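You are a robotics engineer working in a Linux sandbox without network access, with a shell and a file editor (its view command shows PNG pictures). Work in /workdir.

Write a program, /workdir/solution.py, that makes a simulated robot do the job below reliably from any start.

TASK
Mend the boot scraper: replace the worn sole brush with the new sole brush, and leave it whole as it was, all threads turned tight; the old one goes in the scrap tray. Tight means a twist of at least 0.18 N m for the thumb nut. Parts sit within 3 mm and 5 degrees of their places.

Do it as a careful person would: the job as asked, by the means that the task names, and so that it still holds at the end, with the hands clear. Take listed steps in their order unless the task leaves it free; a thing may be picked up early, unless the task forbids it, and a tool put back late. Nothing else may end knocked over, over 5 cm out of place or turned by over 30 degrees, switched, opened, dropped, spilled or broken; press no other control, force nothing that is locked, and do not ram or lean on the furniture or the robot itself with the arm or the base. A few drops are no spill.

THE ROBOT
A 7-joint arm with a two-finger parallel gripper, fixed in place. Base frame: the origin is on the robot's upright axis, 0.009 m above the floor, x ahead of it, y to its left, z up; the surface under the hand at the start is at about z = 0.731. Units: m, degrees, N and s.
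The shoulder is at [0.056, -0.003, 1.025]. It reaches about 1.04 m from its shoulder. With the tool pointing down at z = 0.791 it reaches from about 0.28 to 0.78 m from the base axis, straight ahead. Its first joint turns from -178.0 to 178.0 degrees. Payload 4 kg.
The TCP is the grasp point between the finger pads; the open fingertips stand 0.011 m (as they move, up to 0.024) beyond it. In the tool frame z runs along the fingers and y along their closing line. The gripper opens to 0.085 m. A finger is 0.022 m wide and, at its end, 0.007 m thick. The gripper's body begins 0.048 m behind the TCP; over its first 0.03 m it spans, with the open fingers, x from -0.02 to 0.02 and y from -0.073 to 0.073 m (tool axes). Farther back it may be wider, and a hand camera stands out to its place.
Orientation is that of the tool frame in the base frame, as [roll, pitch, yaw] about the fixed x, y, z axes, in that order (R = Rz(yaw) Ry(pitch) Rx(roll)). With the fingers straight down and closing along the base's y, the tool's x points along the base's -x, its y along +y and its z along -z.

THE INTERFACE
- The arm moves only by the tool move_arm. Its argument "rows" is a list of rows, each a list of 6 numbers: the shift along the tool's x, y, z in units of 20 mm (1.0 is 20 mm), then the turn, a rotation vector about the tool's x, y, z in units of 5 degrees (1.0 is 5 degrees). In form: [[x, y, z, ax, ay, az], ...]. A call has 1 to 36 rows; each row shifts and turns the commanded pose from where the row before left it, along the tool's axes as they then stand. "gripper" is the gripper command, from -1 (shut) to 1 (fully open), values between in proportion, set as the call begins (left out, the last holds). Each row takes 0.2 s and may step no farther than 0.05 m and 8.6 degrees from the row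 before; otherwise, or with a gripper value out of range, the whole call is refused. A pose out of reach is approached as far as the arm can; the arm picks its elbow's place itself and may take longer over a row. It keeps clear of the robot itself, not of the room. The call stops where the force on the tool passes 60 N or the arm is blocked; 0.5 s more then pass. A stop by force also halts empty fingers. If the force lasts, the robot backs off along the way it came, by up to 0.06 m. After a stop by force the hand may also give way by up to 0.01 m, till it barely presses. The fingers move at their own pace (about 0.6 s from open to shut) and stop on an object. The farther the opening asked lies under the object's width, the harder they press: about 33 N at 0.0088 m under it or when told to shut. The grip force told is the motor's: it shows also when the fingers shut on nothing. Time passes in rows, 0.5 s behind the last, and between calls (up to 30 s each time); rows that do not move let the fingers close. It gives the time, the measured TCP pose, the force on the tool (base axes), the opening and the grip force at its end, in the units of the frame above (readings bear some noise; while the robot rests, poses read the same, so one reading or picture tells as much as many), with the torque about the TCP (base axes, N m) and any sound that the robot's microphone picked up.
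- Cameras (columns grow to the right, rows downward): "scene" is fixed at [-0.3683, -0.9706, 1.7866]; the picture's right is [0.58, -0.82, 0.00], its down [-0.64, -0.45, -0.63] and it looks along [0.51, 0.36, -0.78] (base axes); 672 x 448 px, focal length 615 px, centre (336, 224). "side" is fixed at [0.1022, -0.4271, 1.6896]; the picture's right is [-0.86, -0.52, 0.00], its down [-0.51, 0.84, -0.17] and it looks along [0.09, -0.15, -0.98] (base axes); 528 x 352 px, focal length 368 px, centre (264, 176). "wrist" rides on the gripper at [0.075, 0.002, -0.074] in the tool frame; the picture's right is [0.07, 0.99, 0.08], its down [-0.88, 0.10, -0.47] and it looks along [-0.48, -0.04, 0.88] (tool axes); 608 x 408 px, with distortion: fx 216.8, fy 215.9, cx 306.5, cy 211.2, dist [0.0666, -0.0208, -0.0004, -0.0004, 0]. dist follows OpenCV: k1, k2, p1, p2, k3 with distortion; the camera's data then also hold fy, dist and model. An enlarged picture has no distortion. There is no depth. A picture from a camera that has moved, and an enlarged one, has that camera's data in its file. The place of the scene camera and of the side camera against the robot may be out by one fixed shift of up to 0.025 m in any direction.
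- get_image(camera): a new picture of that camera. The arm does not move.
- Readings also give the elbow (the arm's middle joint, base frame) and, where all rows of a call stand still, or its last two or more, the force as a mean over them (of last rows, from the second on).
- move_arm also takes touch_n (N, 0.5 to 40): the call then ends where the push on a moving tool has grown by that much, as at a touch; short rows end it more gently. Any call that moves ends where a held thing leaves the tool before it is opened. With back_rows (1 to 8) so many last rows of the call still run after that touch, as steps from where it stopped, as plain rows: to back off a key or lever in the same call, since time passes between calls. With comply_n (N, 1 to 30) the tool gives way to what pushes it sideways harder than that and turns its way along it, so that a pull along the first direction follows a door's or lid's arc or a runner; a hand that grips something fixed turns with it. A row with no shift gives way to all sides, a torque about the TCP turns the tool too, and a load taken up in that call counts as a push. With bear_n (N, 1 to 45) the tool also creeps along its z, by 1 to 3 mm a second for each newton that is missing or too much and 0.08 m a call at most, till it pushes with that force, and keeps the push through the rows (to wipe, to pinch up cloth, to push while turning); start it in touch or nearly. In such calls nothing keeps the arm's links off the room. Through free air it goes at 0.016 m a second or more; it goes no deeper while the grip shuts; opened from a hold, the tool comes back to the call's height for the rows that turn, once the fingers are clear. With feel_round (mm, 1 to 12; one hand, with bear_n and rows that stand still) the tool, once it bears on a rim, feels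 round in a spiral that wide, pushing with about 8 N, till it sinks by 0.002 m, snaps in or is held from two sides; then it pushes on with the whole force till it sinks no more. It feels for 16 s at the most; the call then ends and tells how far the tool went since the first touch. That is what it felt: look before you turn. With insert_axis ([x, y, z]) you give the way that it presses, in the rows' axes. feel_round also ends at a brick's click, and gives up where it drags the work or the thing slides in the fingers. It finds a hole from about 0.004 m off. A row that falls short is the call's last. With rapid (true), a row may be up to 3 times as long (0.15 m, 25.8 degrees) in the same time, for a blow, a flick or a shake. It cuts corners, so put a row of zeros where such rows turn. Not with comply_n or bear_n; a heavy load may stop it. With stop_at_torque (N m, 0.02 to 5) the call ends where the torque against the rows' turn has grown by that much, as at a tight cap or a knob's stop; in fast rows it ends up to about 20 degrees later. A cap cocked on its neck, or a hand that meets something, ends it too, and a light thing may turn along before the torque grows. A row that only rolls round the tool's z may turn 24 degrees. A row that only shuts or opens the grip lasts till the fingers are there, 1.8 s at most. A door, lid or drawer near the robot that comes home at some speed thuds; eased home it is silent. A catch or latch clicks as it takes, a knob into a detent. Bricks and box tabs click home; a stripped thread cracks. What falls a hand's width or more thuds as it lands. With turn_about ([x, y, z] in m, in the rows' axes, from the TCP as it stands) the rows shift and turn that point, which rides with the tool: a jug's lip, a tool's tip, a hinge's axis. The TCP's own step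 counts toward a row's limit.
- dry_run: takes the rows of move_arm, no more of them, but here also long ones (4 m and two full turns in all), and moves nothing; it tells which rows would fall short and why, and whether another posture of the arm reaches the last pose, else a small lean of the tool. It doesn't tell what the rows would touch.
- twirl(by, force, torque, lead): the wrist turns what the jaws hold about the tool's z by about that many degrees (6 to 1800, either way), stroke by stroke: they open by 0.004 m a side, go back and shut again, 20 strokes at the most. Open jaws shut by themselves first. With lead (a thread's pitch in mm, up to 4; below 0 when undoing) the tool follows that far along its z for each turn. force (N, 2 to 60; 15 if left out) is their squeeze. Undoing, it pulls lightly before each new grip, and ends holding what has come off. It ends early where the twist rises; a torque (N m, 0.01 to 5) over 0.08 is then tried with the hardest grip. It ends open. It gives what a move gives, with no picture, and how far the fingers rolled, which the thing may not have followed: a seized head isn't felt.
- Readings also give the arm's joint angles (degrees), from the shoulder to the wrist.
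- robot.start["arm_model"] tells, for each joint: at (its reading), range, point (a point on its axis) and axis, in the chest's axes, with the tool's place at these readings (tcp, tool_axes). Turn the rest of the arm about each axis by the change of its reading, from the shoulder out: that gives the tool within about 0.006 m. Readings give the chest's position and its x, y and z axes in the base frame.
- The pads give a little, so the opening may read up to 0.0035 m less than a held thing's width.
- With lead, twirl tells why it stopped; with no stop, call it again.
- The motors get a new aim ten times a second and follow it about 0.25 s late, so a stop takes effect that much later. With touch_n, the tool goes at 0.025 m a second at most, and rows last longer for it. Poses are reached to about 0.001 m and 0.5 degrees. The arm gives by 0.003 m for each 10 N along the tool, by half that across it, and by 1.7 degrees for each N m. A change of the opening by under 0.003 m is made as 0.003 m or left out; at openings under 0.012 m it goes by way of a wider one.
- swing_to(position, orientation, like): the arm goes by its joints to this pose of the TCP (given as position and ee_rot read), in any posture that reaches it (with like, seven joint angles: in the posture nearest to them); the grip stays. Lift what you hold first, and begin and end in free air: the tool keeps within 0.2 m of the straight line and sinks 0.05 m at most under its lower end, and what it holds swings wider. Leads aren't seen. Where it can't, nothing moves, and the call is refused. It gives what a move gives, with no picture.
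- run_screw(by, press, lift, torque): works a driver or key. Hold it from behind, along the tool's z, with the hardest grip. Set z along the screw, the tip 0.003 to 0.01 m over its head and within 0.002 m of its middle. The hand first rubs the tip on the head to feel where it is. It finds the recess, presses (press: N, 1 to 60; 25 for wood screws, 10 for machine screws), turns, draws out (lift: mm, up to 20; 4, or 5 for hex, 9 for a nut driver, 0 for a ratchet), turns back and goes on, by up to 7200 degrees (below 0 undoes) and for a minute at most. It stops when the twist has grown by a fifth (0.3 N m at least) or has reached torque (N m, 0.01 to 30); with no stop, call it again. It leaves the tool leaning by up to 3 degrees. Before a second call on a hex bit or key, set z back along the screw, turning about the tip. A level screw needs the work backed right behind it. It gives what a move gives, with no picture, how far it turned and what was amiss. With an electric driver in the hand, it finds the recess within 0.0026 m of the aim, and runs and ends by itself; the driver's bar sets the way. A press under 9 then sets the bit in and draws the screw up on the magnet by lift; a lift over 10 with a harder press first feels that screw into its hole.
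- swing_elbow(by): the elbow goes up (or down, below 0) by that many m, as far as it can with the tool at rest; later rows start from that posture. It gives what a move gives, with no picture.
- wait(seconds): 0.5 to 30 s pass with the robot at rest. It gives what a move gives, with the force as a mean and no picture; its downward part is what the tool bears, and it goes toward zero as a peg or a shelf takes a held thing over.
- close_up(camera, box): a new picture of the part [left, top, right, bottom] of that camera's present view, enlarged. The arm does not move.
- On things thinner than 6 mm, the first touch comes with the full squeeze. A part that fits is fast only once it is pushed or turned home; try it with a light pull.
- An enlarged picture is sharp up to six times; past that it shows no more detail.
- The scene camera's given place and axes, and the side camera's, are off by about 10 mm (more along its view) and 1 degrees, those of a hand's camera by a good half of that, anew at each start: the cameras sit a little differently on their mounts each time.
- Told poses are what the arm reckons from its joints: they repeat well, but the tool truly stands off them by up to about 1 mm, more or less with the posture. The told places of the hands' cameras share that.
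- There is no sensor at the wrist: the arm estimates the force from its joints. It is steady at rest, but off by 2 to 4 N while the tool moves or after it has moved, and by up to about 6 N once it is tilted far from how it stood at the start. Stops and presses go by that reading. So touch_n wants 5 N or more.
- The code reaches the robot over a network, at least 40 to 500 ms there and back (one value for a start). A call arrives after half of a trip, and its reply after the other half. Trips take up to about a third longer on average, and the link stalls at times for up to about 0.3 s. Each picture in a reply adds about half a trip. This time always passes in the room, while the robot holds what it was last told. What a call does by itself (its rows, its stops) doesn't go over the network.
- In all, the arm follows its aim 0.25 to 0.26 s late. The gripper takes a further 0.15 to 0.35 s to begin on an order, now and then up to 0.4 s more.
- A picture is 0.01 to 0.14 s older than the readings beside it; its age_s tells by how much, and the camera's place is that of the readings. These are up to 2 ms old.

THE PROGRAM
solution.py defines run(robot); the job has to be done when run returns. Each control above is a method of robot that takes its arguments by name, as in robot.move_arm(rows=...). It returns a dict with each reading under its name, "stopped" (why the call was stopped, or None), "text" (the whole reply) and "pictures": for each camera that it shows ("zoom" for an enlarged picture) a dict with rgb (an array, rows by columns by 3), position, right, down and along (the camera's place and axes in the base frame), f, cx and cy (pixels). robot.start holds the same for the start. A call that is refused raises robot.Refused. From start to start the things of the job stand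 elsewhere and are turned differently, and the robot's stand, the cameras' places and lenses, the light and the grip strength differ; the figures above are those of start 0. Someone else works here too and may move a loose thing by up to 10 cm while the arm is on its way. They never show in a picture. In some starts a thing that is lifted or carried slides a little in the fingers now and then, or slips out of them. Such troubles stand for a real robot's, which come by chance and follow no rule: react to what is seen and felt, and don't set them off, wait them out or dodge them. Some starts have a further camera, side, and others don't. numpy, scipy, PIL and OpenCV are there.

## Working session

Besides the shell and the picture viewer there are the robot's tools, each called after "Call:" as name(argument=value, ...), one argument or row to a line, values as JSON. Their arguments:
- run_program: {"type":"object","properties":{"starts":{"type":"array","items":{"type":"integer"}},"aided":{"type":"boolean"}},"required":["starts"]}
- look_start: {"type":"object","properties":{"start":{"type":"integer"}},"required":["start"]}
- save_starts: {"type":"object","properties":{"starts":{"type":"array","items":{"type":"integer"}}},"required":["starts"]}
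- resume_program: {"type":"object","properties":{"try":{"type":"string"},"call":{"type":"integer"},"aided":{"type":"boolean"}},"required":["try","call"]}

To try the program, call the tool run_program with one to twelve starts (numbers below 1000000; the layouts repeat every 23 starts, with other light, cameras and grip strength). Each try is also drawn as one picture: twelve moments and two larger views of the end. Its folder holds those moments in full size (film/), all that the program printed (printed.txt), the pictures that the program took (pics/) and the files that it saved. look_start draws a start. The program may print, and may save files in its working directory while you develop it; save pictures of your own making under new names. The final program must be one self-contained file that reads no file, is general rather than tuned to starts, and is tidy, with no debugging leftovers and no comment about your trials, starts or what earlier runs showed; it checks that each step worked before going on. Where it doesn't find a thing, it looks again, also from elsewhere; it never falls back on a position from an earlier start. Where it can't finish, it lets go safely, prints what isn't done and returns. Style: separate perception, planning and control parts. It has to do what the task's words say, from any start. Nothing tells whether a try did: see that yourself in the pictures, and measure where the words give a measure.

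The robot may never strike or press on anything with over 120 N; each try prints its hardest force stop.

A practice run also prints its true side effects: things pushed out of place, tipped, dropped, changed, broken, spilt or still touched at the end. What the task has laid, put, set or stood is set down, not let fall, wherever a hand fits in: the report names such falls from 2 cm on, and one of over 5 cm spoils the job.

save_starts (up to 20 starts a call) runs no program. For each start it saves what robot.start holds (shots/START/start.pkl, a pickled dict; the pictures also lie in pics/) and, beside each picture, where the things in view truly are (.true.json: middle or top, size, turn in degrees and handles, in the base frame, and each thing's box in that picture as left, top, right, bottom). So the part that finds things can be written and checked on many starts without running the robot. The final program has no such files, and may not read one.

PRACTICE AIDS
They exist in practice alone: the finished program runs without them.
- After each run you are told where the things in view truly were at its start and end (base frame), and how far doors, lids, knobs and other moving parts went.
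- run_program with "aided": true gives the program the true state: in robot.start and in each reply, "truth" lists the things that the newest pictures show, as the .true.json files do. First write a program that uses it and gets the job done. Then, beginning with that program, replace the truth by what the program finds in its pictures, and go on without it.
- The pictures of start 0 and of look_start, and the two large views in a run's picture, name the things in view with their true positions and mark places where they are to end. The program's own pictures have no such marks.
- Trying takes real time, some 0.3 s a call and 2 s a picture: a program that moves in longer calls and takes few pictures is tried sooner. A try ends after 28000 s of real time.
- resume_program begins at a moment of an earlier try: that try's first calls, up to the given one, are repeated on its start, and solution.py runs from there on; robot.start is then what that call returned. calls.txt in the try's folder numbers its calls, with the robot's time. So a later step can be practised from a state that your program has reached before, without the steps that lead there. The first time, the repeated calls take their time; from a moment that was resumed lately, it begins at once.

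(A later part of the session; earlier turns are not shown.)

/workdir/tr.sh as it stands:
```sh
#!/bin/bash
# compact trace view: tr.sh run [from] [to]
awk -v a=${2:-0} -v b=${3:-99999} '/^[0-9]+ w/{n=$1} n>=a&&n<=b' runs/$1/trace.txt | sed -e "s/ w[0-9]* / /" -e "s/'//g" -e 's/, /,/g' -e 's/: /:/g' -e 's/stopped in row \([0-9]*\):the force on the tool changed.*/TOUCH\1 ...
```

```bash
cd /workdir && sed -n 110,190p runs/029_start1/trace.txt | cut -c1-200; ls runs/029_start1 runs/029_start1/pics | head -80
```

```text
81 w565 scrap_worn_brush/check_tray/check_by_colour/look_down/fly/travel/send move_arm {'rows': 9} t550.5 [0.2792, -0.3843, 0.94] [-179.8, -20.1, -29.0] F[-1.8, 1.1, 0.5] M[-0.09, -0.18, 0.1] w0.046 g
82 w566 scrap_worn_brush/check_tray/check_by_colour/look_down/look_past/look get_image {'camera': 'wrist'}
## by colour scrap tray P[0.3557, -0.3798, 0.7318] r[0.0, 0.0, 151.0] 0.9261
## way P[0.2297, -0.5428, 0.7392] r[0.0, 0.0, -37.88] P[0.3557, -0.3798, 0.7355] r[0.0, 0.0, -29.0] P[-0.0712, 0.0, 0.027] r[180.0, -25.0, 0.0] 0.0483 0.0171
83 w568 scrap_worn_brush/lay_brush/grip_brush/reach_round/fly/travel/send move_arm {'rows': 7, 'gripper': 0.512} t553.3 [0.1527, -0.4837, 0.8817] [-179.9, -25.1, -38.0] F[1.0, 0.8, 0.4] M[0.17, 0.29, 
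84 w569 scrap_worn_brush/lay_brush/grip_brush/reach_round/fly/travel/send move_arm {'rows': 6} t555.1 [0.1534, -0.4839, 0.8204] [180.0, -25.0, -38.0] F[2.8, 2.9, 0.3] M[-0.15, 0.36, -0.16] w0.065 g0.1
85 w570 scrap_worn_brush/lay_brush/grip_brush/reach_round/creep/send move_arm {'rows': 14, 'touch_n': 8} t558.4 [0.1741, -0.4989, 0.7659] [180.0, -25.0, -38.0] F[1.7, 2.3, 0.5] M[-0.22, 0.37, 0.03] w0
86 w571 scrap_worn_brush/lay_brush/grip_brush/look get_image {'camera': 'wrist'}
## match [0.8109, 0.5053, 0.4584, 0.1373, 0.0515]
87 w573 scrap_worn_brush/lay_brush/grip_brush/grip/set_opening move_arm {'rows': 1, 'gripper': -1.0} t560.2 [0.1741, -0.4989, 0.7662] [180.0, -25.0, -38.0] F[1.67, 2.5, 0.51] M[-0.28, 0.21, -0.05] w0.
88 w574 scrap_worn_brush/lay_brush/grip_brush/grip/settle move_arm {'rows': 1} t560.9 [0.174, -0.4989, 0.7662] [180.0, -25.0, -38.0] F[-0.23, 2.5, 0.02] M[-0.13, 0.04, 0.0] w0.0483 g42.1 j[-101, 45, -
89 w579 scrap_worn_brush/lay_brush/set_down/carry/move_brush/send move_arm {'rows': 22, 'touch_n': 12} t566.0 [0.1737, -0.4993, 0.866] [179.9, -24.9, -38.0] F[0.6, 2.1, -2.5] M[-0.12, 0.15, -0.15] w0.
90 w580 scrap_worn_brush/lay_brush/set_down/carry/held_brush/look get_image {'camera': 'wrist'}
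   TRUE worn sole brush [0.23, -0.543, 0.86] y-128.0 t0 [0.84, 0.881]
## held brush P[0.2296, -0.5429, 0.8391] r[-0.04, -0.03, -37.88] P[0.0002, -0.0001, -0.0002] r[-0.05, 0.13, -0.16]
TEST DROP lay_brush/set_down/carry/move_brush/send 6 12
91 w584 scrap_worn_brush/lay_brush/set_down/carry/move_brush/send move_arm {'rows': 12} t570.6 [0.239, -0.4147, 0.8658] [-179.7, -25.0, -33.1] F[1.05, 0.31, -0.74] M[0.21, 0.15, 0.12] w0.0 g34.5 j[-91
Could not lay the worn brush in the scrap tray: the thing slipped out of the fingers.
92 w584 let_go/settle move_arm {'rows': 1} t571.4 [0.239, -0.4147, 0.8658] [-179.7, -25.0, -33.1] F[1.05, 0.32, -0.73] M[0.22, 0.15, 0.12] w0.0 g33.5 j[-91, 26, -16, 121, -34, 19, 76] 
93 w584 let_go/release/set_opening move_arm {'rows': 1, 'gripper': -1.0} t572.1 [0.239, -0.4147, 0.8658] [-179.7, -25.0, -33.1] F[1.05, 0.3, -0.72] M[0.21, 0.14, 0.11] w0.0 g33.8 j[-91, 26, -16, 121, 
94 w586 let_go/release/send move_arm {'rows': 7} t574.0 [0.2251, -0.4059, 0.9019] [-179.8, -25.0, -33.1] F[1.1, 1.7, -1.9] M[-0.1, 0.16, -0.16] w0.0 g33.8 j[-91, 20, -13, 120, -32, 26, 74] 
95 w587 let_go/rise/send move_arm {'rows': 5} t575.6 [0.2254, -0.4053, 0.992] [-179.8, -25.0, -33.0] F[-0.3, 3.6, -1.4] M[-0.38, -0.1, -0.23] w0.0 g34.0 j[-88, 10, -8, 112, -25, 43, 63] 
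@@ lay the worn brush in the scrap tray
96 w588 scrap_worn_brush/check_plate/look_down/fly/travel/send move_arm {'rows': 8} t577.8 [0.1885, -0.4781, 0.9916] [179.9, -20.0, -72.8] F[1.0, 2.0, -1.0] M[0.05, 0.11, -0.09] w0.0 g33.5 j[-71, 15, 
97 w589 scrap_worn_brush/check_plate/look_down/look_past/look get_image {'camera': 'wrist'}
   TRUE boot scraper [0.23, -0.543, 0.779] y-128.0 t0 [0.733, 0.825]
   TRUE worn sole brush [0.325, -0.392, 0.753] y65.0 t180 [0.733, 0.773]
   TRUE scrap tray [0.397, -0.32, 0.736] y-130.0 tNone None
## update_plate P[0.2297, -0.5428, 0.7318] r[0.0, 0.0, -37.88] 0.0 P[0.2296, -0.5427, 0.7318] r[0.0, 0.0, -37.86]
98 w590 scrap_worn_brush/find_brush/look_round/fly/travel/send move_arm {'rows': 5, 'gripper': 1.0} t579.4 [0.258, -0.4279, 0.9918] [179.9, -20.1, -62.1] F[-1.1, -0.3, -0.8] M[-0.05, -0.25, 0.09] w0.0
99 w590 scrap_worn_brush/find_brush/look_round/look_past/look get_image {'camera': 'wrist'}
100 w591 scrap_worn_brush/find_brush/look_round/fly/travel/send move_arm {'rows': 8, 'gripper': 1.0} t581.7 [0.3803, -0.2966, 0.9913] [179.9, -20.1, -62.1] F[-1.0, 2.7, -1.7] M[-0.33, -0.25, 0.07] w0.
101 w592 scrap_worn_brush/find_brush/look_round/look_past/look get_image {'camera': 'wrist'}
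102 w593 scrap_worn_brush/find_brush/look_round/fly/travel/send move_arm {'rows': 8, 'gripper': 1.0} t584.0 [0.2019, -0.372, 0.9917] [179.7, -30.0, -62.1] F[0.8, 1.4, -0.9] M[0.0, 0.05, -0.01] w0.0851
103 w594 scrap_worn_brush/find_brush/look_round/look_past/look get_image {'camera': 'wrist'}
104 w595 scrap_worn_brush/find_brush/look_round/fly/travel/send move_arm {'rows': 7, 'gripper': 1.0} t586.0 [0.0787, -0.455, 0.9923] [179.8, -20.0, -62.0] F[1.2, 1.0, 0.3] M[0.06, 0.11, -0.3] w0.0851 
105 w595 scrap_worn_brush/find_brush/look_round/look_past/look get_image {'camera': 'wrist'}
## stray [0.2987, -0.4531, 0.7318] P[0.1415, -0.2516, 0.8218] r[18.31, 54.51, -30.06] P[0.2296, -0.5427, 0.7318] r[0.0, 0.0, -37.86] P[0.3557, -0.3798, 0.7318] r[0.0, 0.0, -29.0] P[0.1477, -0.6818, 0.
## match [0.1442, -0.2811, 0.0198, 0.0162, -0.1048]
106 w620 scrap_worn_brush/find_brush/look_round/fly/travel/send move_arm {'rows': 6, 'gripper': 1.0} t599.9 [0.194, -0.5114, 0.9915] [-180.0, -19.7, -72.8] F[-1.0, 2.2, 1.0] M[-0.17, -0.09, 0.05] w0.0
107 w620 scrap_worn_brush/find_brush/look_round/look_past/look get_image {'camera': 'wrist'}
108 w621 scrap_worn_brush/find_brush/look_round/fly/travel/send move_arm {'rows': 8, 'gripper': 1.0} t602.3 [0.338, -0.4042, 0.991] [180.0, -20.2, -72.8] F[-0.2, -0.3, -1.8] M[0.05, -0.16, 0.08] w0.08
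109 w622 scrap_worn_brush/find_brush/look_round/look_past/look get_image {'camera': 'wrist'}
110 w623 scrap_worn_brush/find_brush/look_round/fly/travel/send move_arm {'rows': 8, 'gripper': 1.0} t604.6 [0.1464, -0.3896, 0.9921] [180.0, -30.0, -72.8] F[3.3, 2.1, -0.3] M[-0.04, 0.37, -0.35] w0.0
111 w623 scrap_worn_brush/find_brush/look_round/look_past/look get_image {'camera': 'wrist'}
112 w624 scrap_worn_brush/find_brush/look_round/fly/travel/send move_arm {'rows': 8, 'gripper': 1.0} t606.9 [0.0131, -0.5046, 0.9915] [-179.8, -20.0, -72.7] F[2.5, 2.4, -1.3] M[-0.27, 0.36, -0.13] w0.
113 w625 scrap_worn_brush/find_brush/look_round/look_past/look get_image {'camera': 'wrist'}
## stray [0.2296, -0.5427, 0.7318] P[0.3956, -0.6941, 0.8135] r[86.66, -52.42, 147.08] P[0.2296, -0.5427, 0.7318] r[0.0, 0.0, -37.86] P[0.3557, -0.3798, 0.7318] r[0.0, 0.0, -29.0] P[0.1477, -0.6818, 0
## match [0.1789, -1.6105, -0.0244, -0.4234, -0.4093]
Could not lay the worn brush in the scrap tray: the brush was not found.
114 w636 let_go/settle move_arm {'rows': 1} t614.7 [0.0133, -0.5045, 0.9916] [-179.8, -20.0, -72.7] F[2.59, 2.42, -1.31] M[-0.27, 0.35, -0.14] w0.0851 g0.2 j[-70, 21, 43, 100, -34, 52, 54] 
115 w637 let_go/release/set_opening move_arm {'rows': 1, 'gripper': 1.0} t615.5 [0.0133, -0.5045, 0.9916] [-179.8, -20.0, -72.7] F[2.58, 2.4, -1.31] M[-0.26, 0.34, -0.13] w0.0851 g0.1 j[-70, 21, 43, 1
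116 w637 let_go/release/send move_arm {'rows': 7} t617.4 [0.0096, -0.4921, 1.0303] [-179.8, -20.1, -72.7] F[2.1, 1.2, -0.2] M[-0.09, 0.14, -0.17] w0.0851 g0.0 j[-68, 17, 44, 97, -29, 57, 50] 
@@ lay the worn brush in the scrap tray
117 w639 scrap_worn_brush/check_plate/look_down/fly/travel/send move_arm {'rows': 8} t619.5 [0.189, -0.4783, 0.9913] [179.8, -19.9, -72.6] F[-0.2, 2.0, -1.2] M[-0.19, 0.0, 0.11] w0.0851 g0.0 j[-43, 18
118 w639 scrap_worn_brush/check_plate/look_down/look_past/look get_image {'camera': 'wrist'}
## update_plate P[0.2296, -0.5427, 0.7318] r[0.0, 0.0, -37.86] 0.0 P[0.2296, -0.5429, 0.7318] r[0.0, 0.0, -37.87]
119 w641 scrap_worn_brush/find_brush/look_round/fly/travel/send move_arm {'rows': 5, 'gripper': 1.0} t621.2 [0.2575, -0.4288, 0.9911] [179.8, -20.0, -62.1] F[-0.1, 1.1, 0.7] M[-0.1, -0.09, 0.11] w0.08
120 w641 scrap_worn_brush/find_brush/look_round/look_past/look get_image {'camera': 'wrist'}
121 w642 scrap_worn_brush/find_brush/look_round/fly/travel/send move_arm {'rows': 8, 'gripper': 1.0} t623.5 [0.3805, -0.2974, 0.9918] [179.8, -20.0, -62.1] F[0.1, 2.0, -0.8] M[-0.23, 0.02, -0.09] w0.0
122 w643 scrap_worn_brush/find_brush/look_round/look_past/look get_image {'camera': 'wrist'}
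123 w644 scrap_worn_brush/find_brush/look_round/fly/travel/send move_arm {'rows': 8, 'gripper': 1.0} t625.7 [0.2019, -0.3719, 0.9916] [180.0, -29.9, -62.3] F[2.1, 1.2, -0.8] M[0.08, 0.28, -0.13] w0.08
124 w645 scrap_worn_brush/find_brush/look_round/look_past/look get_image {'camera': 'wrist'}
125 w646 scrap_worn_brush/find_brush/look_round/fly/travel/send move_arm {'rows': 7, 'gripper': 1.0} t628.0 [0.0788, -0.4555, 0.9911] [-179.7, -20.0, -62.3] F[1.9, 2.7, -0.3] M[-0.14, 0.15, -0.03] w0.
126 w647 scrap_worn_brush/find_brush/look_round/look_past/look get_image {'camera': 'wrist'}
127 w648 scrap_worn_brush/find_brush/look_round/unwind/unwind/send move_arm {'rows': 7} t630.0 [0.0795, -0.4547, 1.1489] [-179.8, -20.0, -62.3] F[0.5, 2.7, -2.2] M[-0.31, 0.03, -0.13] w0.0851 g0.1 j[-
128 w650 scrap_worn_brush/find_brush/look_round/unwind/unwind swing_to {'position': [0.17670444588210585, -0.47030039817827807, 1.1488760712316566], 'orientation': [180.0, -19.99999999999999, -72.6573
## stray [0.2987, -0.4531, 0.7318] P[0.237, -0.3439, 0.7597] r[-177.14, 14.82, 150.27] P[0.2296, -0.5429, 0.7318] r[0.0, 0.0, -37.87] P[0.3557, -0.3798, 0.7318] r[0.0, 0.0, -29.0] P[0.1477, -0.6818, 0
## match [0.4676, 0.1455, 0.6965, 0.0825, 0.0937]
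129 w669 scrap_worn_brush/find_brush/look_round/fly/travel/send move_arm {'rows': 7, 'gripper': 1.0} t648.2 [0.1941, -0.511, 0.9915] [179.9, -20.0, -72.7] F[0.7, 2.3, 0.9] M[-0.11, 0.11, -0.04] w0.085
130 w670 scrap_worn_brush/find_brush/look_round/look_past/look get_image {'camera': 'wrist'}
131 w671 scrap_worn_brush/find_brush/look_round/fly/travel/send move_arm {'rows': 8, 'gripper': 1.0} t650.4 [0.3383, -0.4032, 0.9924] [179.8, -20.0, -72.7] F[-0.9, 1.5, 0.4] M[-0.17, -0.2, -0.04] w0.0
132 w672 scrap_worn_brush/find_brush/look_round/look_past/look get_image {'camera': 'wrist'}
133 w673 scrap_worn_brush/find_brush/look_round/fly/travel/send move_arm {'rows': 8, 'gripper': 1.0} t652.7 [0.1465, -0.3898, 0.9918] [-179.7, -29.8, -72.6] F[2.6, 2.1, -0.2] M[-0.14, 0.25, -0.21] w0.
134 w673 scrap_worn_brush/find_brush/look_round/look_past/look get_image {'camera': 'wrist'}
135 w674 scrap_worn_brush/find_brush/look_round/fly/travel/send move_arm {'rows': 8, 'gripper': 1.0} t654.9 [0.0125, -0.5059, 0.9904] [-179.8, -20.2, -72.7] F[2.3, 1.3, -1.3] M[-0.14, 0.34, -0.11] w0.
136 w675 scrap_worn_brush/find_brush/look_round/look_past/look get_image {'camera': 'wrist'}
## stray [0.2296, -0.5429, 0.7318] P[0.4455, -0.7261, 0.7695] r[-111.88, 42.72, -35.54] P[0.2296, -0.5429, 0.7318] r[0.0, 0.0, -37.87] P[0.3557, -0.3798, 0.7318] r[0.0, 0.0, -29.0] P[0.1477, -0.6818, 
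## match [0.2392, -0.0444, -1.09, -0.2774, -0.3443]
Could not lay the worn brush in the scrap tray: the brush was not found.
137 w687 let_go/settle move_arm {'rows': 1} t663.8 [0.0128, -0.5057, 0.9907] [-179.9, -20.2, -72.6] F[2.55, 1.43, -1.28] M[-0.17, 0.41, -0.12] w0.0851 g0.1 j[-89, 18, 16, 99, -21, 47, 43] 
runs/029_start1:
calls.txt
film
film.png
log.pkl
pics
printed.txt
snaps.pkl
solution.py
trace.txt

runs/029_start1/pics:
000_scene.json
000_scene.png
000_side.json
000_side.png
000_wrist.json
000_wrist.png
001_scene.json
001_scene.png
003_wrist.json
003_wrist.png
006_wrist.json
006_wrist.png
008_wrist.json
008_wrist.png
010_wrist.json
010_wrist.png
011_zoom.json
011_zoom.png
012_zoom.json
012_zoom.png
015_wrist.json
015_wrist.png
016_zoom.json
016_zoom.png
017_zoom.json
017_zoom.png
019_wrist.json
019_wrist.png
020_zoom.json
020_zoom.png
021_zoom.json
021_zoom.png
024_wrist.json
024_wrist.png
025_zoom.json
025_zoom.png
026_zoom.json
026_zoom.png
028_wrist.json
028_wrist.png
029_zoom.json
029_zoom.png
030_zoom.json
030_zoom.png
033_wrist.json
033_wrist.png
034_zoom.json
034_zoom.png
035_zoom.json
035_zoom.png
038_wrist.json
038_wrist.png
041_zoom.json
041_zoom.png
045_zoom.json
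045_zoom.png
064_zoom.json
064_zoom.png
068_wrist.json
068_wrist.png
071_zoom.json
071_zoom.png
074_zoom.json
074_zoom.png
090_zoom.json
090_zoom.png
093_wrist.json
093_wrist.png
```

```bash
cd /workdir && cat mont.py; ls runs/029_start1/pics | grep png | sed -n 38,70p | tr '\n' ' '; cat key.sh
```

```text
import sys, cv2, numpy as np
def mont(ims, cols, out, w=None):
    H=max(i.shape[0] for i in ims); W=max(i.shape[1] for i in ims)
    rows=(len(ims)+cols-1)//cols
    M=np.zeros((rows*H,cols*W,3),np.uint8)
    for k,i in enumerate(ims):
        M[k//cols*H:k//cols*H+i.shape[0],k%cols*W:k%cols*W+i.shape[1]]=i
    if w: M=cv2.resize(M,(w,int(M.shape[0]*w/M.shape[1])),interpolation=cv2.INTER_AREA)
    cv2.imwrite(out,M)
if __name__=='__main__':
    out=sys.argv[1]; cols=int(sys.argv[2]); ims=[]
    for f in sys.argv[3:]:
        i=cv2.imread(f); cv2.putText(i,f[-32:],(4,14),0,0.5,(0,255,255),1); ims.append(i)
    mont(ims,cols,out)
105_wrist.png 114_wrist.png 116_wrist.png 118_wrist.png 120_wrist.png 122_wrist.png 125_wrist.png 127_wrist.png 129_wrist.png 131_wrist.png 136_wrist.png 138_wrist.png 140_wrist.png 142_wrist.png 144_wrist.png 149_wrist.png 151_wrist.png 153_wrist.png 155_wrist.png 161_wrist.png 163_wrist.png 165_wrist.png 167_wrist.png 169_wrist.png 171_wrist.png 173_wrist.png 175_wrist.png 177_wrist.png 183_wrist.png 185_wrist.png 187_wrist.png 189_wrist.png 191_wrist.png #!/bin/bash
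# key lines of a trace: key.sh run [from] [to]
./tr.sh $1 $2 $3 | grep -E "${K:-@@|Could|TEST|## (way|stray|new brush|match)|TOUCH|stopped|settle|TRUE (worn|new)}" | sed -e 's/\(## stray [^P]*P[^P]*\) P.*/\1/' -e 's/\.\([0-9][0-9][0-9]\)[0-9]\+/.\1/g' | cut -c1-${W:-200}
```

```bash
cd /workdir && P=runs/029_start1/pics; python3 mont.py v/m.png 2 $P/116_wrist.png $P/118_wrist.png $P/120_wrist.png $P/122_wrist.png
```

```text
(no output)
```

View /workdir/v/m.png

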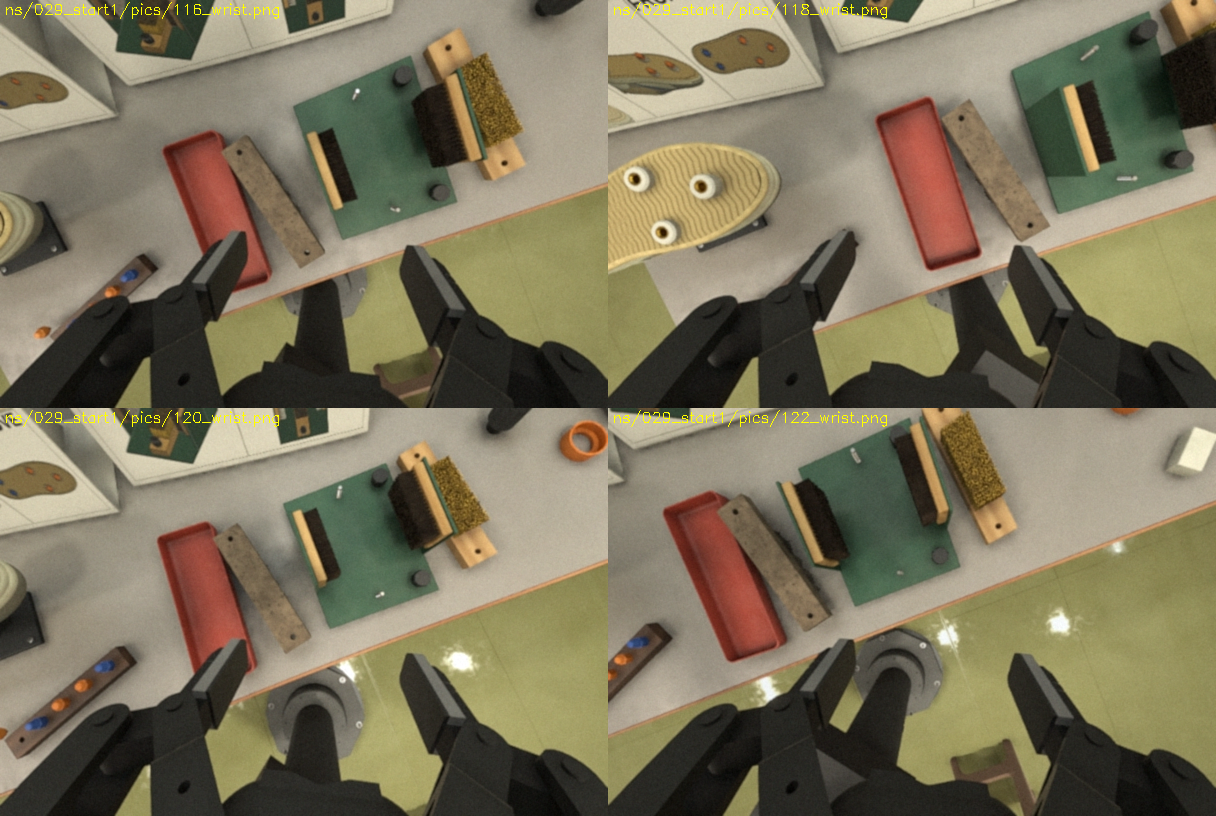

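```bash
cd /workdir && cat strays.py; echo ------; cat refit.py; echo ------; cat off.py; ls -la *.pkl; ls -lat e?.py t*.py | head
```

```text
from off import *; import sys
ims=[]
for a in sys.argv[1:]:
    d=a.split(':')[0]; r=Run(d); t=open(r.d+'/trace.txt').read()
    for m in re.finditer(r'## stray .*\n## match (.*)',t):
        i=int(re.findall(r'\n(\d+) w',t[:m.start()])[-1]); P=parseP(m[0])[0]
        if ':' in a and str(i) not in a.split(':')[1].split(','): continue
        name='worn sole brush' if 'scrap_worn' in r.L[i][3] else 'new sole brush'
        ks=[k for k in r.find('find_stray/.*look') if k<=i][-4:]
        T=sum((data.truth(r.L[k],name) for k in ks),[])
        c=P.at([0,0,.022*r.scale]); tilt=np.degrees(np.arccos(P.R[2,2]))
        nxt=re.search(r'## way (.*)',t[m.end():]); g=parseP(nxt[0])[2] if nxt else IDENTITY
        out=re.search(r'\n(Could not[^:]*: (.{25})|@@|## stray|The boot|Not done)',t[m.end():]); out=out and (out[2] or out[1])
        e=np.round((c-T[0]['centre'])*1000).astype(int).tolist() if T else None
        f=lambda x:re.sub(r'\.0\b','',re.sub(r'(\.\d{3})\d',r'\1',fmt(x).replace(', ',',')))
        print(d[9:],i,name[:4],f(r.plate.inverse*P),'err',e,'tilt',round(tilt),T and T[0]['tilt'],'m',m[1][1:5],'cost',nxt and nxt[1].split()[-1],'g',f(g),'->',out)
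        if ':' in a:
            kg=[k for k in r.find('grip_brush/look') if k>i][:1]
            for k in (ks[0],ks[2],*(kg if kg and kg[0]<i+16 else [ks[1]])):
                v=r.view(k); im=wire(draw(v,gamma=.7),v,P,r.scale); h=110 if k in ks else 204; x,y=np.clip(v.project(c).astype(int),h,v.size-h); im=cv2.resize(im[y-h:y+h,x-h:x+h],(250,250))
                cv2.putText(im,f'{d[9:]} {i}',(4,16),0,.55,(0,0,255),2); ims.append(im)
if ims: mont.mont(ims,6,'v/a.png')
------
# refit logged stray cases offline: refit.py run:call ... | run (all cases)
from off import *; import sys
from multiprocessing import Pool
def cases(a):
    d=a.split(':')[0]; t=open(f'runs/{d}/trace.txt').read()
    al=[int(re.findall(r'\n(\d+) w',t[:m.start()])[-1]) for m in re.finditer(r'## stray ',t)]
    return [(d,i) for i in al if ':' not in a or str(i) in a.split(':')[1].split(',')]
def one(c):
    d,i=c; r=Run(d); t=open(r.d+'/trace.txt').read(); m=re.search(r'## stray (\[.*?\]).*',t[t.index('\n%d w'%i):]); Ps=parseP(m[0])
    b=Bench(); b.scale=r.scale; b.plate=Ps[1]
    worn='scrap_worn' in r.L[i][3]; j=[k for k in r.find('learn_colours') if k<i][-1]; pre=t[:t.index('\n%d w'%j)]
    known=parseP(re.findall('## update_plate.*',pre)[-1])[1].shifted(r.scale*PLATE_THICK*UP) if worn else parseP(re.findall('## new brush.*',pre)[-1])[0]
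    ks=[k for k in r.find('find_stray/.*look') if k<=i][-4:]; views=[r.view(k) for k in ks]; v0=r.view(j)
    for v in views+[v0]:
        for w in b.walls(): v.hide(w.points)
    col=brush_colours(v0,known,b.scale); P=find_stray_brush(views,col,b.scale,np.array(eval(m[1])))
    f=evidence_for(P,b.scale,views,[colour_evidence(v,col) for v in views])
    T=sum((data.truth(r.L[k],'worn sole brush' if worn else 'new sole brush') for k in ks),[])
    cc=P.at([0,0,.022*r.scale]); e=np.round((cc-T[0]['centre'])*1000).astype(int).tolist() if T else None
    dy=T and round((np.degrees(P.yaw)-T[0]['yaw'])%180-90)
    txt=' '.join(map(str,(d[9:],i,'worn' if worn else 'new',fmt(b.plate.inverse*P).replace(', ',','),'err',e,'yaw',dy,'tilt',round(np.degrees(np.arccos(P.R[2,2]))),T and T[0]['tilt'],'m %.2f'%(f.sum()/max(np.count_nonzero(f),len(f)/2,1)))))
    ims=[]
    for v in (views[0],views[2]):
        x,y=np.clip(v.project(np.array(T[0]['centre']) if T else cc).astype(int),120,v.size-120); ev=colour_evidence(v,col)
        for im in (wire(draw(v),v,P,r.scale),(np.dstack([ev[2],ev[1],ev[1]])*127+128).astype(np.uint8)):
            im=im[y-120:y+120,x-120:x+120].copy(); cv2.putText(im,f'{d[9:]} {i}',(4,16),0,.55,(0,0,255),2); ims.append(im)
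    return txt,ims
if __name__=='__main__':
    out=Pool(2).map(one,sum((cases(a) for a in sys.argv[1:]),[]),1)
    for t,_ in out: print(t)
    mont.mont(sum((i for _,i in out),[])[:48],8,'v/a.png')
------
# offline helpers on dev logs
from t0 import *; import data,re,mont,glob
class Run:
    def __init__(s,d):
        s.d=d=d if d.startswith('runs') else 'runs/'+d; s.L=data.log(d); t=open(d+'/trace.txt').read()
        m=re.findall(r'## calib P(\[.*?\]) r(\[.*?\])',t)[-1]; s.mount=Pose(np.array(eval(m[0])),Rotation.from_euler('xyz',eval(m[1]),degrees=True).as_matrix())
        m=re.findall(r'## plate P(\[.*?\]) r(\[.*?\]) ([0-9.]+)',t)[-1]; s.scale=float(m[2]); s.plate=Pose.level(*eval(m[0]),np.radians(eval(m[1])[2]))
    def reading(s,i):
        while 'position' not in s.L[i][2]: i-=1
        return s.L[i][2]
    def tool(s,i): return read_pose(s.reading(i))
    def view(s,i):
        v=View(data.pic(s.L[i]),s.mount)
        for part in finger_parts(s.reading(i)['grip_width']) if s.L[i][0]=='get_image' else []: v.hide(s.tool(i).at(part))
        return v
    def find(s,key): return [i for i,e in enumerate(s.L) if re.search(key,e[3]) and e[2].get('pictures')]
def draw(v,pts=(),txt='',gamma=1.0):
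    im=(255*(v.rgb[...,::-1]/255.)**gamma).astype(np.uint8).copy()
    e=cv2.Canny((v.clear*255).astype(np.uint8),50,100); im[e>0]=(255,0,255)
    for k,P in enumerate(pts):
        for q in v.project(P): cv2.circle(im,(int(q[0]*16),int(q[1]*16)),14,[(0,255,255),(0,0,255),(255,255,0)][k%3],-1,cv2.LINE_AA,4)
    cv2.putText(im,txt,(4,16),0,0.55,(0,255,255),1); return im
def wire(im,v,brush,scale,col=(0,255,255)):
    for part,c in zip(BRUSH_SHAPE,(col,(255,255,0))):
        P=v.project(brush.at(scale*part))
        for a in range(8):
            for k in (1,2,4):
                if not a&k: cv2.line(im,tuple((P[a]*16).astype(int).tolist()),tuple((P[a|k]*16).astype(int).tolist()),c,1,cv2.LINE_AA,4)
    return im
def parseP(s):
    return [Pose(np.array(eval(a)),Rotation.from_euler('xyz',eval(b),degrees=True).as_matrix()) for a,b in re.findall(r'P(\[.*?\]) r(\[.*?\])',s)]
def fmt(x): return 'P%s r%s' % (np.round(x.p,4).tolist(), np.round(Rotation.from_matrix(x.R).as_euler('xyz',degrees=True),1).tolist())
-rw-r--r-- 1 agent agent 617557367 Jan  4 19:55 cases.pkl
-rw-r--r-- 1 agent agent    233952 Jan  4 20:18 mc.pkl
-rw-r--r-- 1 agent agent     37911 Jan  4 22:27 nutcases.pkl
-rw-r--r-- 1 agent agent     48439 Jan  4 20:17 others.pkl
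-rw-r--r-- 1 agent agent 90395 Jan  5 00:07 t0.py
-rw-r--r-- 1 agent agent  1010 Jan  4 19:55 t11.py
-rw-r--r-- 1 agent agent  1268 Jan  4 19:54 t10.py
-rw-r--r-- 1 agent agent  1350 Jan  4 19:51 t9.py
-rw-r--r-- 1 agent agent   928 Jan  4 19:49 t8.py
-rw-r--r-- 1 agent agent   486 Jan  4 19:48 t7.py
-rw-r--r-- 1 agent agent   660 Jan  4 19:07 ed.py
-rw-r--r-- 1 agent agent   990 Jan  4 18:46 t5.py
-rw-r--r-- 1 agent agent  1174 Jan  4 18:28 t4.py
-rw-r--r-- 1 agent agent   703 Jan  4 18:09 t6.py
```

```bash
cd /workdir && cat src/c_plan.py src/d_arm.py
```

```text
# ---------------------------------------------------------------------------
# Planning
# ---------------------------------------------------------------------------

NUT_OPENING = 0.046
NUT_GRIP_ABOVE = 0.009
NUT_LOOK_ABOVE = 0.036
NUT_LEANS = (-40, -35, -20, 0, 20, 35, 50, 55)
WOUND_BACK = np.radians(150)
BRUSH_PLAY = 0.016
RUN_IN = 0.06
NEAREST_WRIST = 0.28
BLOCKED = 1.0
TIPPING_ROLLS = {0: [0], 1: [45], -1: [-45], 2: [128, -128], -2: [128, -128]}


def tool_axes(yaw, lean_degrees=0.0):
    """Fingers down with the camera toward yaw; a lean points the fingers that way too."""
    return turn(yaw * UP) @ np.diag([1.0, -1.0, -1.0]) @ turn([0, np.radians(lean_degrees), 0])


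def quarter_rolls(brush):
    """0 for a brush with its bristles up, 1 or -1 on its side, 2 or -2 on its bristles."""
    return round(brush.roll / (np.pi / 2))


def nut_stand(scale, tilt):
    """How high a nut's frame lies over the ground when it is pitched by tilt degrees."""
    return -IDENTITY.pitched(np.radians(tilt)).at(scale * NUT_SHAPE)[..., 2].min()


def nut_hold(scale, tilt, lean):
    """A leaning tool's pose in the frame of a pitched nut, with the fingertips clear of the ground."""
    axes = tool_axes(0, lean)
    tip = Pose(0.004 * axes[:, 2], axes)
    tip = tip.at_height(max(tip.p[2], 0.003 + FINGER_HALF_WIDTH * abs(axes[2, 0]) - nut_stand(scale, tilt)))
    return IDENTITY.pitched(-np.radians(tilt)) * tip.backed(fingertip_depth(2 * scale * NUT_RADIUS))


@dataclass(frozen=True)
class Hold:
    """Where the fingertips may take a brush, measured from the middle of its wood."""
    width: float
    lowest: float
    backs: tuple
    rolls: tuple = (0,)
    dislike: float = 0.0


BRUSH_HOLDS = [
    [Hold(2 * BRUSH_HALF[1], -0.0057, (0.062, 0.03, 0.074, 0.086, 0.098)),
     Hold(2 * BRISTLE_HALF[1], 0.017, (0.0, 0.025, 0.045), (0, -10, 10, -20, 20), 0.03)],
    [Hold(WOOD_THICK, 0.002, (0.08, 0.09, 0.1))],
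    [Hold(2 * BRUSH_HALF[1], -0.01, (0.03, 0.062, 0.08, 0.098))],
]


@dataclass(frozen=True)
class Transfer:
    """A way to move a thing: its two poses, the tool's pose in its frame and the width held."""
    start: Pose
    goal: Pose
    grip: Pose
    width: float
    cost: float


class Planner:
    """Chooses tool poses that the arm reaches."""

    def __init__(self, start):
        model = start["arm_model"]
        chest = Pose(np.array(start["chest position"], float), np.array(start["chest axes"], float).T)
        joints = chest.at(model["point"])
        tool = read_pose(start)
        self.shoulder = np.array([*joints[0][:2], joints[1][2]])
        self.wrist = tool.local(joints[5])
        self.upper_arm, self.forearm = np.linalg.norm(np.diff(joints[1::2], axis=0), axis=1)
        self.stretch = self.upper_arm + self.forearm
        self.camera = tool.inverse * View(start["pictures"]["wrist"]).told

    def bearing(self, point):
        x, y = (point - self.shoulder)[:2]
        return float(np.arctan2(y, x))

    def outward(self, pose):
        """The same place of a thing with two like ends, with its x away from the robot."""
        if np.cos(pose.yaw - self.bearing(pose.p)) >= 0:
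            return pose
        return pose * END_FOR_END

    def spare(self, tool):
        """How much farther the arm could stretch at this tool pose."""
        return float(self.stretch - np.linalg.norm(tool.at(self.wrist) - self.shoulder))

    def within_reach(self, tool, spare=0.02):
        """The pose moved toward the robot, or away from it, as far as reach demands."""
        arm = tool.at(self.wrist) - self.shoulder
        limits = np.sqrt(np.maximum(np.square([NEAREST_WRIST + spare, self.stretch - spare]) - arm[2] ** 2, 0.01))
        level = arm * (1 - UP)
        return tool.shifted(unit(level) * np.clip(np.linalg.norm(level), *limits) - level)

    def gaze(self, point, axes, distance, lowest):
        """A tool pose from which the hand camera sees a point clear of the fingers."""
        sight = self.camera.at(distance * unit(np.array([0.0, -0.17, 1.0])))
        tool = Pose(point - axes @ sight, axes)
        return self.within_reach(tool.at_height(max(tool.p[2], lowest)))

    def overview(self, point, swing_degrees=0.0):
        axes = tool_axes(self.bearing(point) + np.radians(swing_degrees), 20)
        return self.gaze(point, axes, 0.42, point[2] + 0.3)

    def calibration_poses(self, plate):
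        """Views of the scraper with the hand turned and leant in different ways."""
        middle, lowest = plate.at([0, 0, BRUSH_HEIGHT]), plate.p[2] + WALL_HEIGHT + 0.055
        ahead = self.bearing(middle)
        ahead += np.clip(wrap(plate.yaw - ahead), -0.5, 0.5)
        views = [(0, 35, 0.28), (-85, 25, 0.23), (-100, 0, 0.22), (0, 0, 0.27), (100, 0, 0.22), (85, 25, 0.23)]
        return [self.gaze(middle, tool_axes(ahead + np.radians(swing), lean), distance, lowest)
                for swing, lean, distance in views]

    def lookouts(self, point):
        """Poses high above a point on the table that see it from different sides."""
        yaw = self.bearing(point)
        above = self.gaze(point, tool_axes(yaw, 20), 0.36, point[2] + HIGH_TRAVEL)
        return [self.within_reach(Pose(above.p + turn(yaw * UP) @ [ahead, aside, 0], tool_axes(yaw, lean)), 0.06)
                for ahead, aside, lean in ((0.04, 0, 20), (-0.02, 0.17, 20), (-0.15, 0, 30), (-0.02, -0.17, 20))]

    def trouble(self, tool, hand, blocks):
        """Zero for a pose in easy reach and well clear of the blocks; over BLOCKED if it cannot be taken."""
        spare, points = self.spare(tool), tool.at(hand)
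        gaps = np.array([block.gap(points) for block in blocks])
        margins = np.array([spare - 0.003, self.stretch - spare - NEAREST_WRIST, *gaps])
        return float(np.maximum(0.009 - margins, 0).sum() + 10 * np.maximum(0.0025 - margins, 0).sum()
                     + BLOCKED * (margins.min() < 0.001))

    def strain(self, tool):
        """Small for a tool pose that the wrist bends to with ease; over BLOCKED if it cannot."""
        arm = tool.at(self.wrist) - self.shoulder
        cosine = (arm @ arm + self.forearm ** 2 - self.upper_arm ** 2) / (2 * np.linalg.norm(arm) * self.forearm)
        forearm = turn(np.arccos(np.clip(cosine, -1, 1)) * unit(np.cross(UP, arm))) @ unit(arm)
        bend = np.degrees(np.arccos(np.clip(forearm @ tool.R[:, 2], -1, 1)))
        sideways = abs(unit(np.cross(UP, arm)) @ tool.R[:, 2])
        return float(0.02 * sideways + 0.002 * max(bend - 90, 15 - bend, 0) + BLOCKED * (bend > 110))

    def loose_nut_grip(self, bench, tops):
        """The best upright pose for holding a nut that stands at one of these places."""
        hand, blocks = hand_points(NUT_OPENING) + 0.01 * UP, bench.walls() + bench.brush_blocks(bench.seat)
        grips = [(Pose(top + NUT_GRIP_ABOVE * UP, tool_axes(self.bearing(top) + WOUND_BACK - swing)), swing)
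                 for top, swing in product(tops, np.radians(np.arange(0, 301, 5)))]
        return min(grips, key=lambda grip: self.trouble(grip[0], hand, blocks) + 5e-4 * grip[1])[0]

    def nut_grip(self, bench, end):
        if bench.nut_is_on_stud(end):
            return Pose(bench.nut_top(end) + NUT_GRIP_ABOVE * UP, tool_axes(bench.plate.yaw))
        return self.loose_nut_grip(bench, [bench.nut_top(end)])

    def parking_grip(self, bench, end):
        return self.loose_nut_grip(bench, bench.parking_places(end) + bench.scale * NUT_HEIGHT * UP)

    def nut_carry_height(self, bench):
        """The tool's height at which a held nut just clears a stud."""
        return bench.on_stud(NEAR, STUD_TOP + NUT_HEIGHT)[2] + NUT_GRIP_ABOVE + 0.006

    def stud_lookout(self, bench, end):
        """A pose from which a stud shows past the held nut, with the wrist wound back for screwing."""
        axes = tool_axes(self.bearing(bench.on_stud(end, 0)) + WOUND_BACK)
        above = Pose(bench.on_stud(end, STUD_TOP + NUT_HEIGHT) + 0.034 * UP - 0.012 * axes[:, 0], axes)
        return self.within_reach(above, 0.003)

    def nut_transfer(self, bench, nut, end):
        """The best next move for a stray nut: upright onto its end of the plate, or a step toward that."""
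        blocks = bench.obstacles([-end]) + bench.brush_blocks(bench.seat) + bench.brush_blocks(bench.loose_brush)
        width = 2 * bench.scale * NUT_RADIUS
        hand = gripping_room(width, NUT_OPENING - width, RUN_IN)

        def handiest(places, tilt, grips, yaw=None):
            """The cost and the pose of the nut at one of these places that suits the grips best."""
            poses = [Pose.level(*place, self.bearing(place) + swing).pitched(np.radians(tilt))
                     for place, swing in product(places, np.radians(np.arange(-140, 141, 10)))
                     if yaw is None or abs(wrap(self.bearing(place) + swing - yaw)) < 0.09]
            costs = [sum(self.trouble(pose * grip, hand, blocks) + self.strain(pose * grip) for grip in grips)
                     for pose in poses]
            return min(zip(costs, poses), key=lambda entry: entry[0], default=(np.inf, None))

        x, y, z = nut.R[:, 2]
        lies = {1: [(0, None)], 0: [(90, np.arctan2(y, x)), (-90, np.arctan2(-y, -x))],
                -1: [(180, None), (-180, None)]}[round(z)]
        ways = []
        for (tilt, yaw), lean, tipping, parking in product(lies, NUT_LEANS, (0, 90, -90), (True, False)):
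            left = tilt - tipping
            if lean + tipping not in NUT_LEANS or abs(left) > (0 if parking else abs(tilt)):
                continue
            next_lean = 0 if tipping or not left else -40 if left > 0 else 50
            grips = [nut_hold(bench.scale, tilt, lean), nut_hold(bench.scale, left, next_lean)]
            places = bench.parking_places(end) if parking else bench.vacant_places()
            taking, start = handiest([nut.p], tilt, grips[:1], yaw)
            putting, goal = handiest(places + nut_stand(bench.scale, left) * UP, left, grips[:1 if parking else 2])
            cost = taking + putting + 0.2 * (abs(left) / 90 - parking) + 1e-4 * abs(lean)
            ways.append(Transfer(start, goal, grips[0], width, cost))
        return min(ways, key=lambda way: way.cost)

    def brush_grips(self, scale, quarters, askew):
        """Ways to hold a brush toward its near end: (tool in the brush's frame, width, awkwardness).

        The hand does not fit between the side brushes, so it may lean in from that end.
        """
        middle = Pose.level(0, 0, scale * WOOD_THICK / 2, 0).rolled(-quarters * np.pi / 2)
        for hold in BRUSH_HOLDS[abs(quarters)]:
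            width = scale * hold.width
            for lean, back, roll in product(range(0, 61, 5), hold.backs, hold.rolls if askew else [0]):
                tip = Pose.level(-back, 0, hold.lowest + FINGER_HALF_WIDTH * np.sin(np.radians(lean)), 0)
                tool = tip.rolled(np.radians(roll)) * Pose(np.zeros(3), tool_axes(0, lean))
                yield (middle * tool.backed(fingertip_depth(width)), width,
                       hold.dislike + 2e-4 * abs(lean - 26) + 0.1 * abs(back - hold.backs[0]) + 0.005 * abs(roll))

    def landings(self, bench, place, quarters):
        """Poses in which to let a brush go: flat on a place, or so that it tips toward upright there."""
        for roll in np.radians(TIPPING_ROLLS[quarters]):
            points = bench.brush_points(IDENTITY.rolled(roll))
            _, y, z = points[np.argmin(points[:, 2])]
            yield place * Pose.level(0, -y - 0.022 * np.sign(roll) if roll else 0, -z, 0).rolled(roll)

    def transfer(self, bench, brush, places, askew=False):
        """The best way to take a brush to one of these level places; the first is liked best."""
        blocks, best = bench.obstacles(), Transfer(brush, brush, IDENTITY, 0.0, np.inf)
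        for start in (self.outward(brush), self.outward(brush) * END_FOR_END):
            quarters = quarter_rolls(start)
            goals = [(goal, 0.2 * np.linalg.norm(place.p - places[0].p) + 0.01 * abs(wrap(goal.yaw - start.yaw))
                      + BLOCKED * (min(block.gap(bench.brush_points(goal)) for block in blocks) < -0.002))
                     for place in places for goal in self.landings(bench, place, quarters)]
            for grip, width, awkwardness in self.brush_grips(bench.scale, quarters, askew):
                hand = gripping_room(width, BRUSH_PLAY, RUN_IN)
                taking = awkwardness + self.trouble(start * grip, hand, blocks)
                for goal, detour in goals:
                    if taking + detour < best.cost:
                        cost = taking + detour + self.trouble(goal * grip, hand, blocks)
                        best = min(best, Transfer(start, goal, grip, width, cost), key=lambda way: way.cost)
        return best

    def spare_places(self, bench):
        """Free places at which the new brush is easy to take: where it lay, or a little nearer."""
        brush, blocks = bench.new_brush, bench.obstacles()
        backs = np.linspace(0, max(bench.plate.local(brush.p)[0], 0) + 0.03, 4)
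        inward = unit((self.shoulder - brush.p) * (1 - UP))
        aside = bench.plate.R[:, 1] * np.sign(bench.plate.local(brush.p)[1])
        places = [brush.shifted(shift - back * brush.R[:, 0])
                  for back, shift in product(backs, (0.0, 0.02 * inward, 0.045 * inward, 0.015 * aside))]
        grip = Pose(np.array([-0.1, 0, 0.027]), tool_axes(0, 40))
        hand = hand_points(2 * bench.scale * BRUSH_HALF[1] + BRUSH_PLAY)
        return [place for place in places if self.trouble(place * grip, hand, blocks) < 0.03] or places

    def carry_height(self, bench, start, goal):
        """The height at which a brush clears everything between two poses."""
        swept = np.vstack(np.linspace(bench.brush_points(start), bench.brush_points(goal), 25))
        swept[:, 2] = bench.table_z
        tops = [block.pose.p[2] + block.height for block in bench.obstacles() if block.gap(swept) < 0.014]
        return max(*tops, bench.table_z + TRAY_HEIGHT) + 0.014

    def scraper_shift(self, bench):
        """The slide over the table that brings the far stud within reach of an upright hand."""
        over_stud = Pose(bench.on_stud(FAR, TIGHT_NUT_TOP) + 0.06 * UP, tool_axes(0))
        if self.spare(over_stud) > 0.004:
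            return np.zeros(3)
        rim = bench.block(bench.plate, PLATE_HALF, PLATE_THICK).points
        others = [bench.block(bench.tray, TRAY_HALF, TRAY_HEIGHT), *bench.brush_blocks(bench.new_brush)]

        def cost(shift):
            swept = np.vstack([rim + share * shift for share in (0.25, 0.5, 0.75, 1)])
            crowding = max(0.008 - min(block.gap(swept) for block in others), 0)
            lacking = max(0.015 - self.spare(over_stud.shifted(shift)), 0)
            return np.linalg.norm(shift) + abs(shift @ bench.plate.R[:, 1]) + 5 * crowding + 10 * lacking

        return min((turn((bench.plate.yaw + swing) * UP) @ [-length, 0, 0] for swing, length
                    in product(np.radians(np.arange(-30, 31, 10)), np.arange(0.01, 0.2, 0.004))), key=cost)


# ---------------------------------------------------------------------------
# Control
# ---------------------------------------------------------------------------

STILL = [0.0] * 6
ROW_UNITS = np.array([0.02] * 3 + [np.radians(5)] * 3)


class Failed(Exception):
    """A step did not work out."""


def read_pose(reply):
    return Pose(np.array(reply["position"], float),
                Rotation.from_euler("xyz", reply["ee_rot"], degrees=True).as_matrix())


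def grip_command(opening):
    return float(np.clip(2 * opening / FULL_OPENING - 1, -1, 1))


class Arm:
    """Moves the robot and takes its pictures.

    aim estimates the pose that the motors were last told, since rows count from there.
    """

    def __init__(self, robot, planner):
        self.robot, self.planner = robot, planner
        self.reading = robot.start
        self.aim = self.pose
        self.mount = IDENTITY

    @property
    def pose(self):
        return read_pose(self.reading)

    @property
    def opening(self):
        return float(self.reading["grip_width"])

    @property
    def holding(self):
        return self.reading["grasp_force"] > 5 and self.opening > 0.008

    def wrist_turn(self, target):
        """The turn about the upright toward a target that keeps the last joint in its range."""
        here, bearing = self.aim, self.planner.bearing
        if abs(wrap(target.yaw - here.yaw)) < 0.2:
            return wrap(target.yaw - here.yaw)
        last_joint = np.radians(self.reading["joint angles"][-1])
        wound = last_joint + wrap(here.yaw - bearing(here.p) - last_joint)
        return wrap(target.yaw - bearing(target.p)) - wound + wrap(bearing(target.p) - bearing(here.p))

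    def path(self, target, step):
        here, swing = self.aim, self.wrist_turn(target)
        lean = turn_vector(here.R.T @ turn(-swing * UP) @ target.R)
        degrees = np.degrees(np.hypot(swing, np.linalg.norm(lean)))
        count = int(max(np.linalg.norm(target.p - here.p) / step, degrees / 7)) + 1
        paces = np.ones(count) if count < 3 else np.array([0.5, *np.ones(count - 1), 0.5, 0.0])
        return [self.planner.within_reach(Pose(here.p + share * (target.p - here.p),
                                           turn(share * swing * UP) @ here.R @ turn(share * lean)), 0.003)
                for share in np.cumsum(paces) / paces.sum()]

    def send(self, rows, **options):
        """Run rows; gives why they were stopped, or None."""
        held = self.holding
        self.reading = self.robot.move_arm(rows=rows, **options)
        self.aim = self.pose
        if held and not self.holding:
            raise Failed("the thing slipped out of the fingers")
        return self.reading["stopped"]

    def move(self, target, step=0.035, **options):
        """Go straight to a pose; gives why the move was stopped, or None."""
        if self.planner.spare(target) < 0:
            raise Failed("a pose is out of reach")
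        path = [self.aim, *self.path(target, step)]
        rows = [(a.twist_to(b) / ROW_UNITS).tolist() for a, b in zip(path, path[1:])]
        for first in range(0, len(rows), 36):
            if self.send(rows[first:first + 36], **options):
                return self.reading["stopped"]
        lag = path[-1].twist_to(self.pose)
        self.aim = path[-1].nudged(0.35 * lag)
        return None

    def go(self, target, **options):
        """A move that should meet nothing."""
        stopped = self.move(target, **options)
        if stopped or np.linalg.norm(self.pose.p - target.p) > 0.01:
            raise Failed("the arm was stopped on its way" if stopped else "the arm did not get to its pose")

    def creep(self, target, short=0.001):
        """Feel the way to a pose; a touch no more than so far short of it does no harm."""
        stopped = self.move(target, step=0.005, touch_n=8)
        if np.linalg.norm(self.pose.p - target.p) > (short if stopped else 0.01):
            raise Failed("something is in the fingers' way")

    def rise(self, z, **options):
        if self.aim.p[2] < z - 0.002:
            self.go(self.planner.within_reach(self.aim.at_height(z), 0.004), **options)

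    def travel(self, target, height, **options):
        """Go up to a height, across, and straight down to a pose."""
        self.rise(height)
        self.go(self.planner.within_reach(target.at_height(max(height, target.p[2])), 0.004), **options)
        if target.p[2] < height:
            self.go(target, step=0.02)

    def unwind(self, target):
        """If the elbow stands out sideways or the wrist is turned over, swing to a high pose in a plain posture."""
        _, _, upper_arm, _, forearm, _, _ = self.reading["joint angles"]
        if abs(upper_arm) < 60 and abs(forearm) < 90:
            return
        bearing = self.planner.bearing(target.p)
        posture = np.degrees([bearing, 0.35, 0, 1.5, 0, 1.3, wrap(target.yaw - bearing)])
        angles = Rotation.from_matrix(target.R).as_euler("xyz", degrees=True)
        self.move(self.planner.within_reach(self.aim.at_height(max(self.aim.p[2], target.p[2]))))
        with suppress(self.robot.Refused):
            self.reading = self.robot.swing_to(position=target.p.tolist(), orientation=angles.tolist(),
                                               like=posture.tolist())
            self.aim = self.pose

    def touch_down(self, target, margin=0.004):
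        """Lower the tool till it touches near a pose; gives how far above the pose that was."""
        stopped = None
        if self.aim.p[2] > target.p[2] + 2 * margin:
            stopped = self.move(target.shifted(margin * UP), step=0.004, touch_n=7)
        stopped = stopped or self.move(target.shifted(-2 * margin * UP), step=0.001, touch_n=6)
        if not stopped:
            raise Failed("no touch was felt")
        return float(self.pose.p[2] - target.p[2])

    def set_opening(self, opening):
        self.reading = self.robot.move_arm(rows=[STILL], gripper=grip_command(opening))

    def settle(self):
        self.reading = self.robot.move_arm(rows=[STILL])

    def release(self, opening, distance):
        """Open the fingers and draw them back along their length."""
        self.set_opening(opening)
        self.go(self.planner.within_reach(self.aim.backed(distance), 0.004), step=0.01)

    def grip(self, width, tolerance):
        self.set_opening(0.0)
        self.settle()
        if abs(self.opening - width) > tolerance:
            raise Failed(f"the fingers shut to {self.opening * 1000:.0f} mm, not {width * 1000:.0f} mm")

    def press_and_turn(self, degrees, force):
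        """Bear on what is under the tool while turning about its axis."""
        rows = [STILL] * 3 + [[0, 0, 0, 0, 0, 2]] * (degrees // 10)
        self.send(rows, bear_n=force, **({"stop_at_torque": 0.4} if degrees else {}))

    def twirl(self, degrees, torque):
        """Run a nut along its thread; gives why that ended, or "" if it may go on."""
        lead = 1000 * THREAD_PITCH * (USUAL_SCALE if degrees > 0 else -0.8)
        self.reading = self.robot.twirl(by=degrees, lead=lead, force=20, torque=torque)
        self.aim = self.pose
        return self.reading["stopped"] or ""

    def look(self):
        view = View(self.robot.get_image(camera="wrist")["pictures"]["wrist"], self.mount)
        for part in finger_parts(self.opening):
            view.hide(self.pose.at(part))
        return view

    @property
    def lens(self):
        """The hand camera where it is now, without a new picture."""
        view = View(self.robot.start["pictures"]["wrist"], self.mount)
        view.told = self.pose * self.planner.camera
        return view

    def zoom(self, point, radius):
        """An enlarged hand picture round a point, or None if the point is out of view."""
        lens = self.lens
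        if not lens.shows(point, 6):
            return None
        rim = lens.project(arc(point, radius, 12).points)
        low, high = rim.min(0), rim.max(0)
        half = lens.size * np.clip(((high - low) / lens.size).max(), 1 / 6, 0.9) / 2
        middle = np.clip((low + high) / 2, half, lens.size - half)
        box = [int(round(edge)) for edge in (*(middle - half), *(middle + half))]
        return View(self.robot.close_up(camera="wrist", box=box)["pictures"]["zoom"], self.mount)
```

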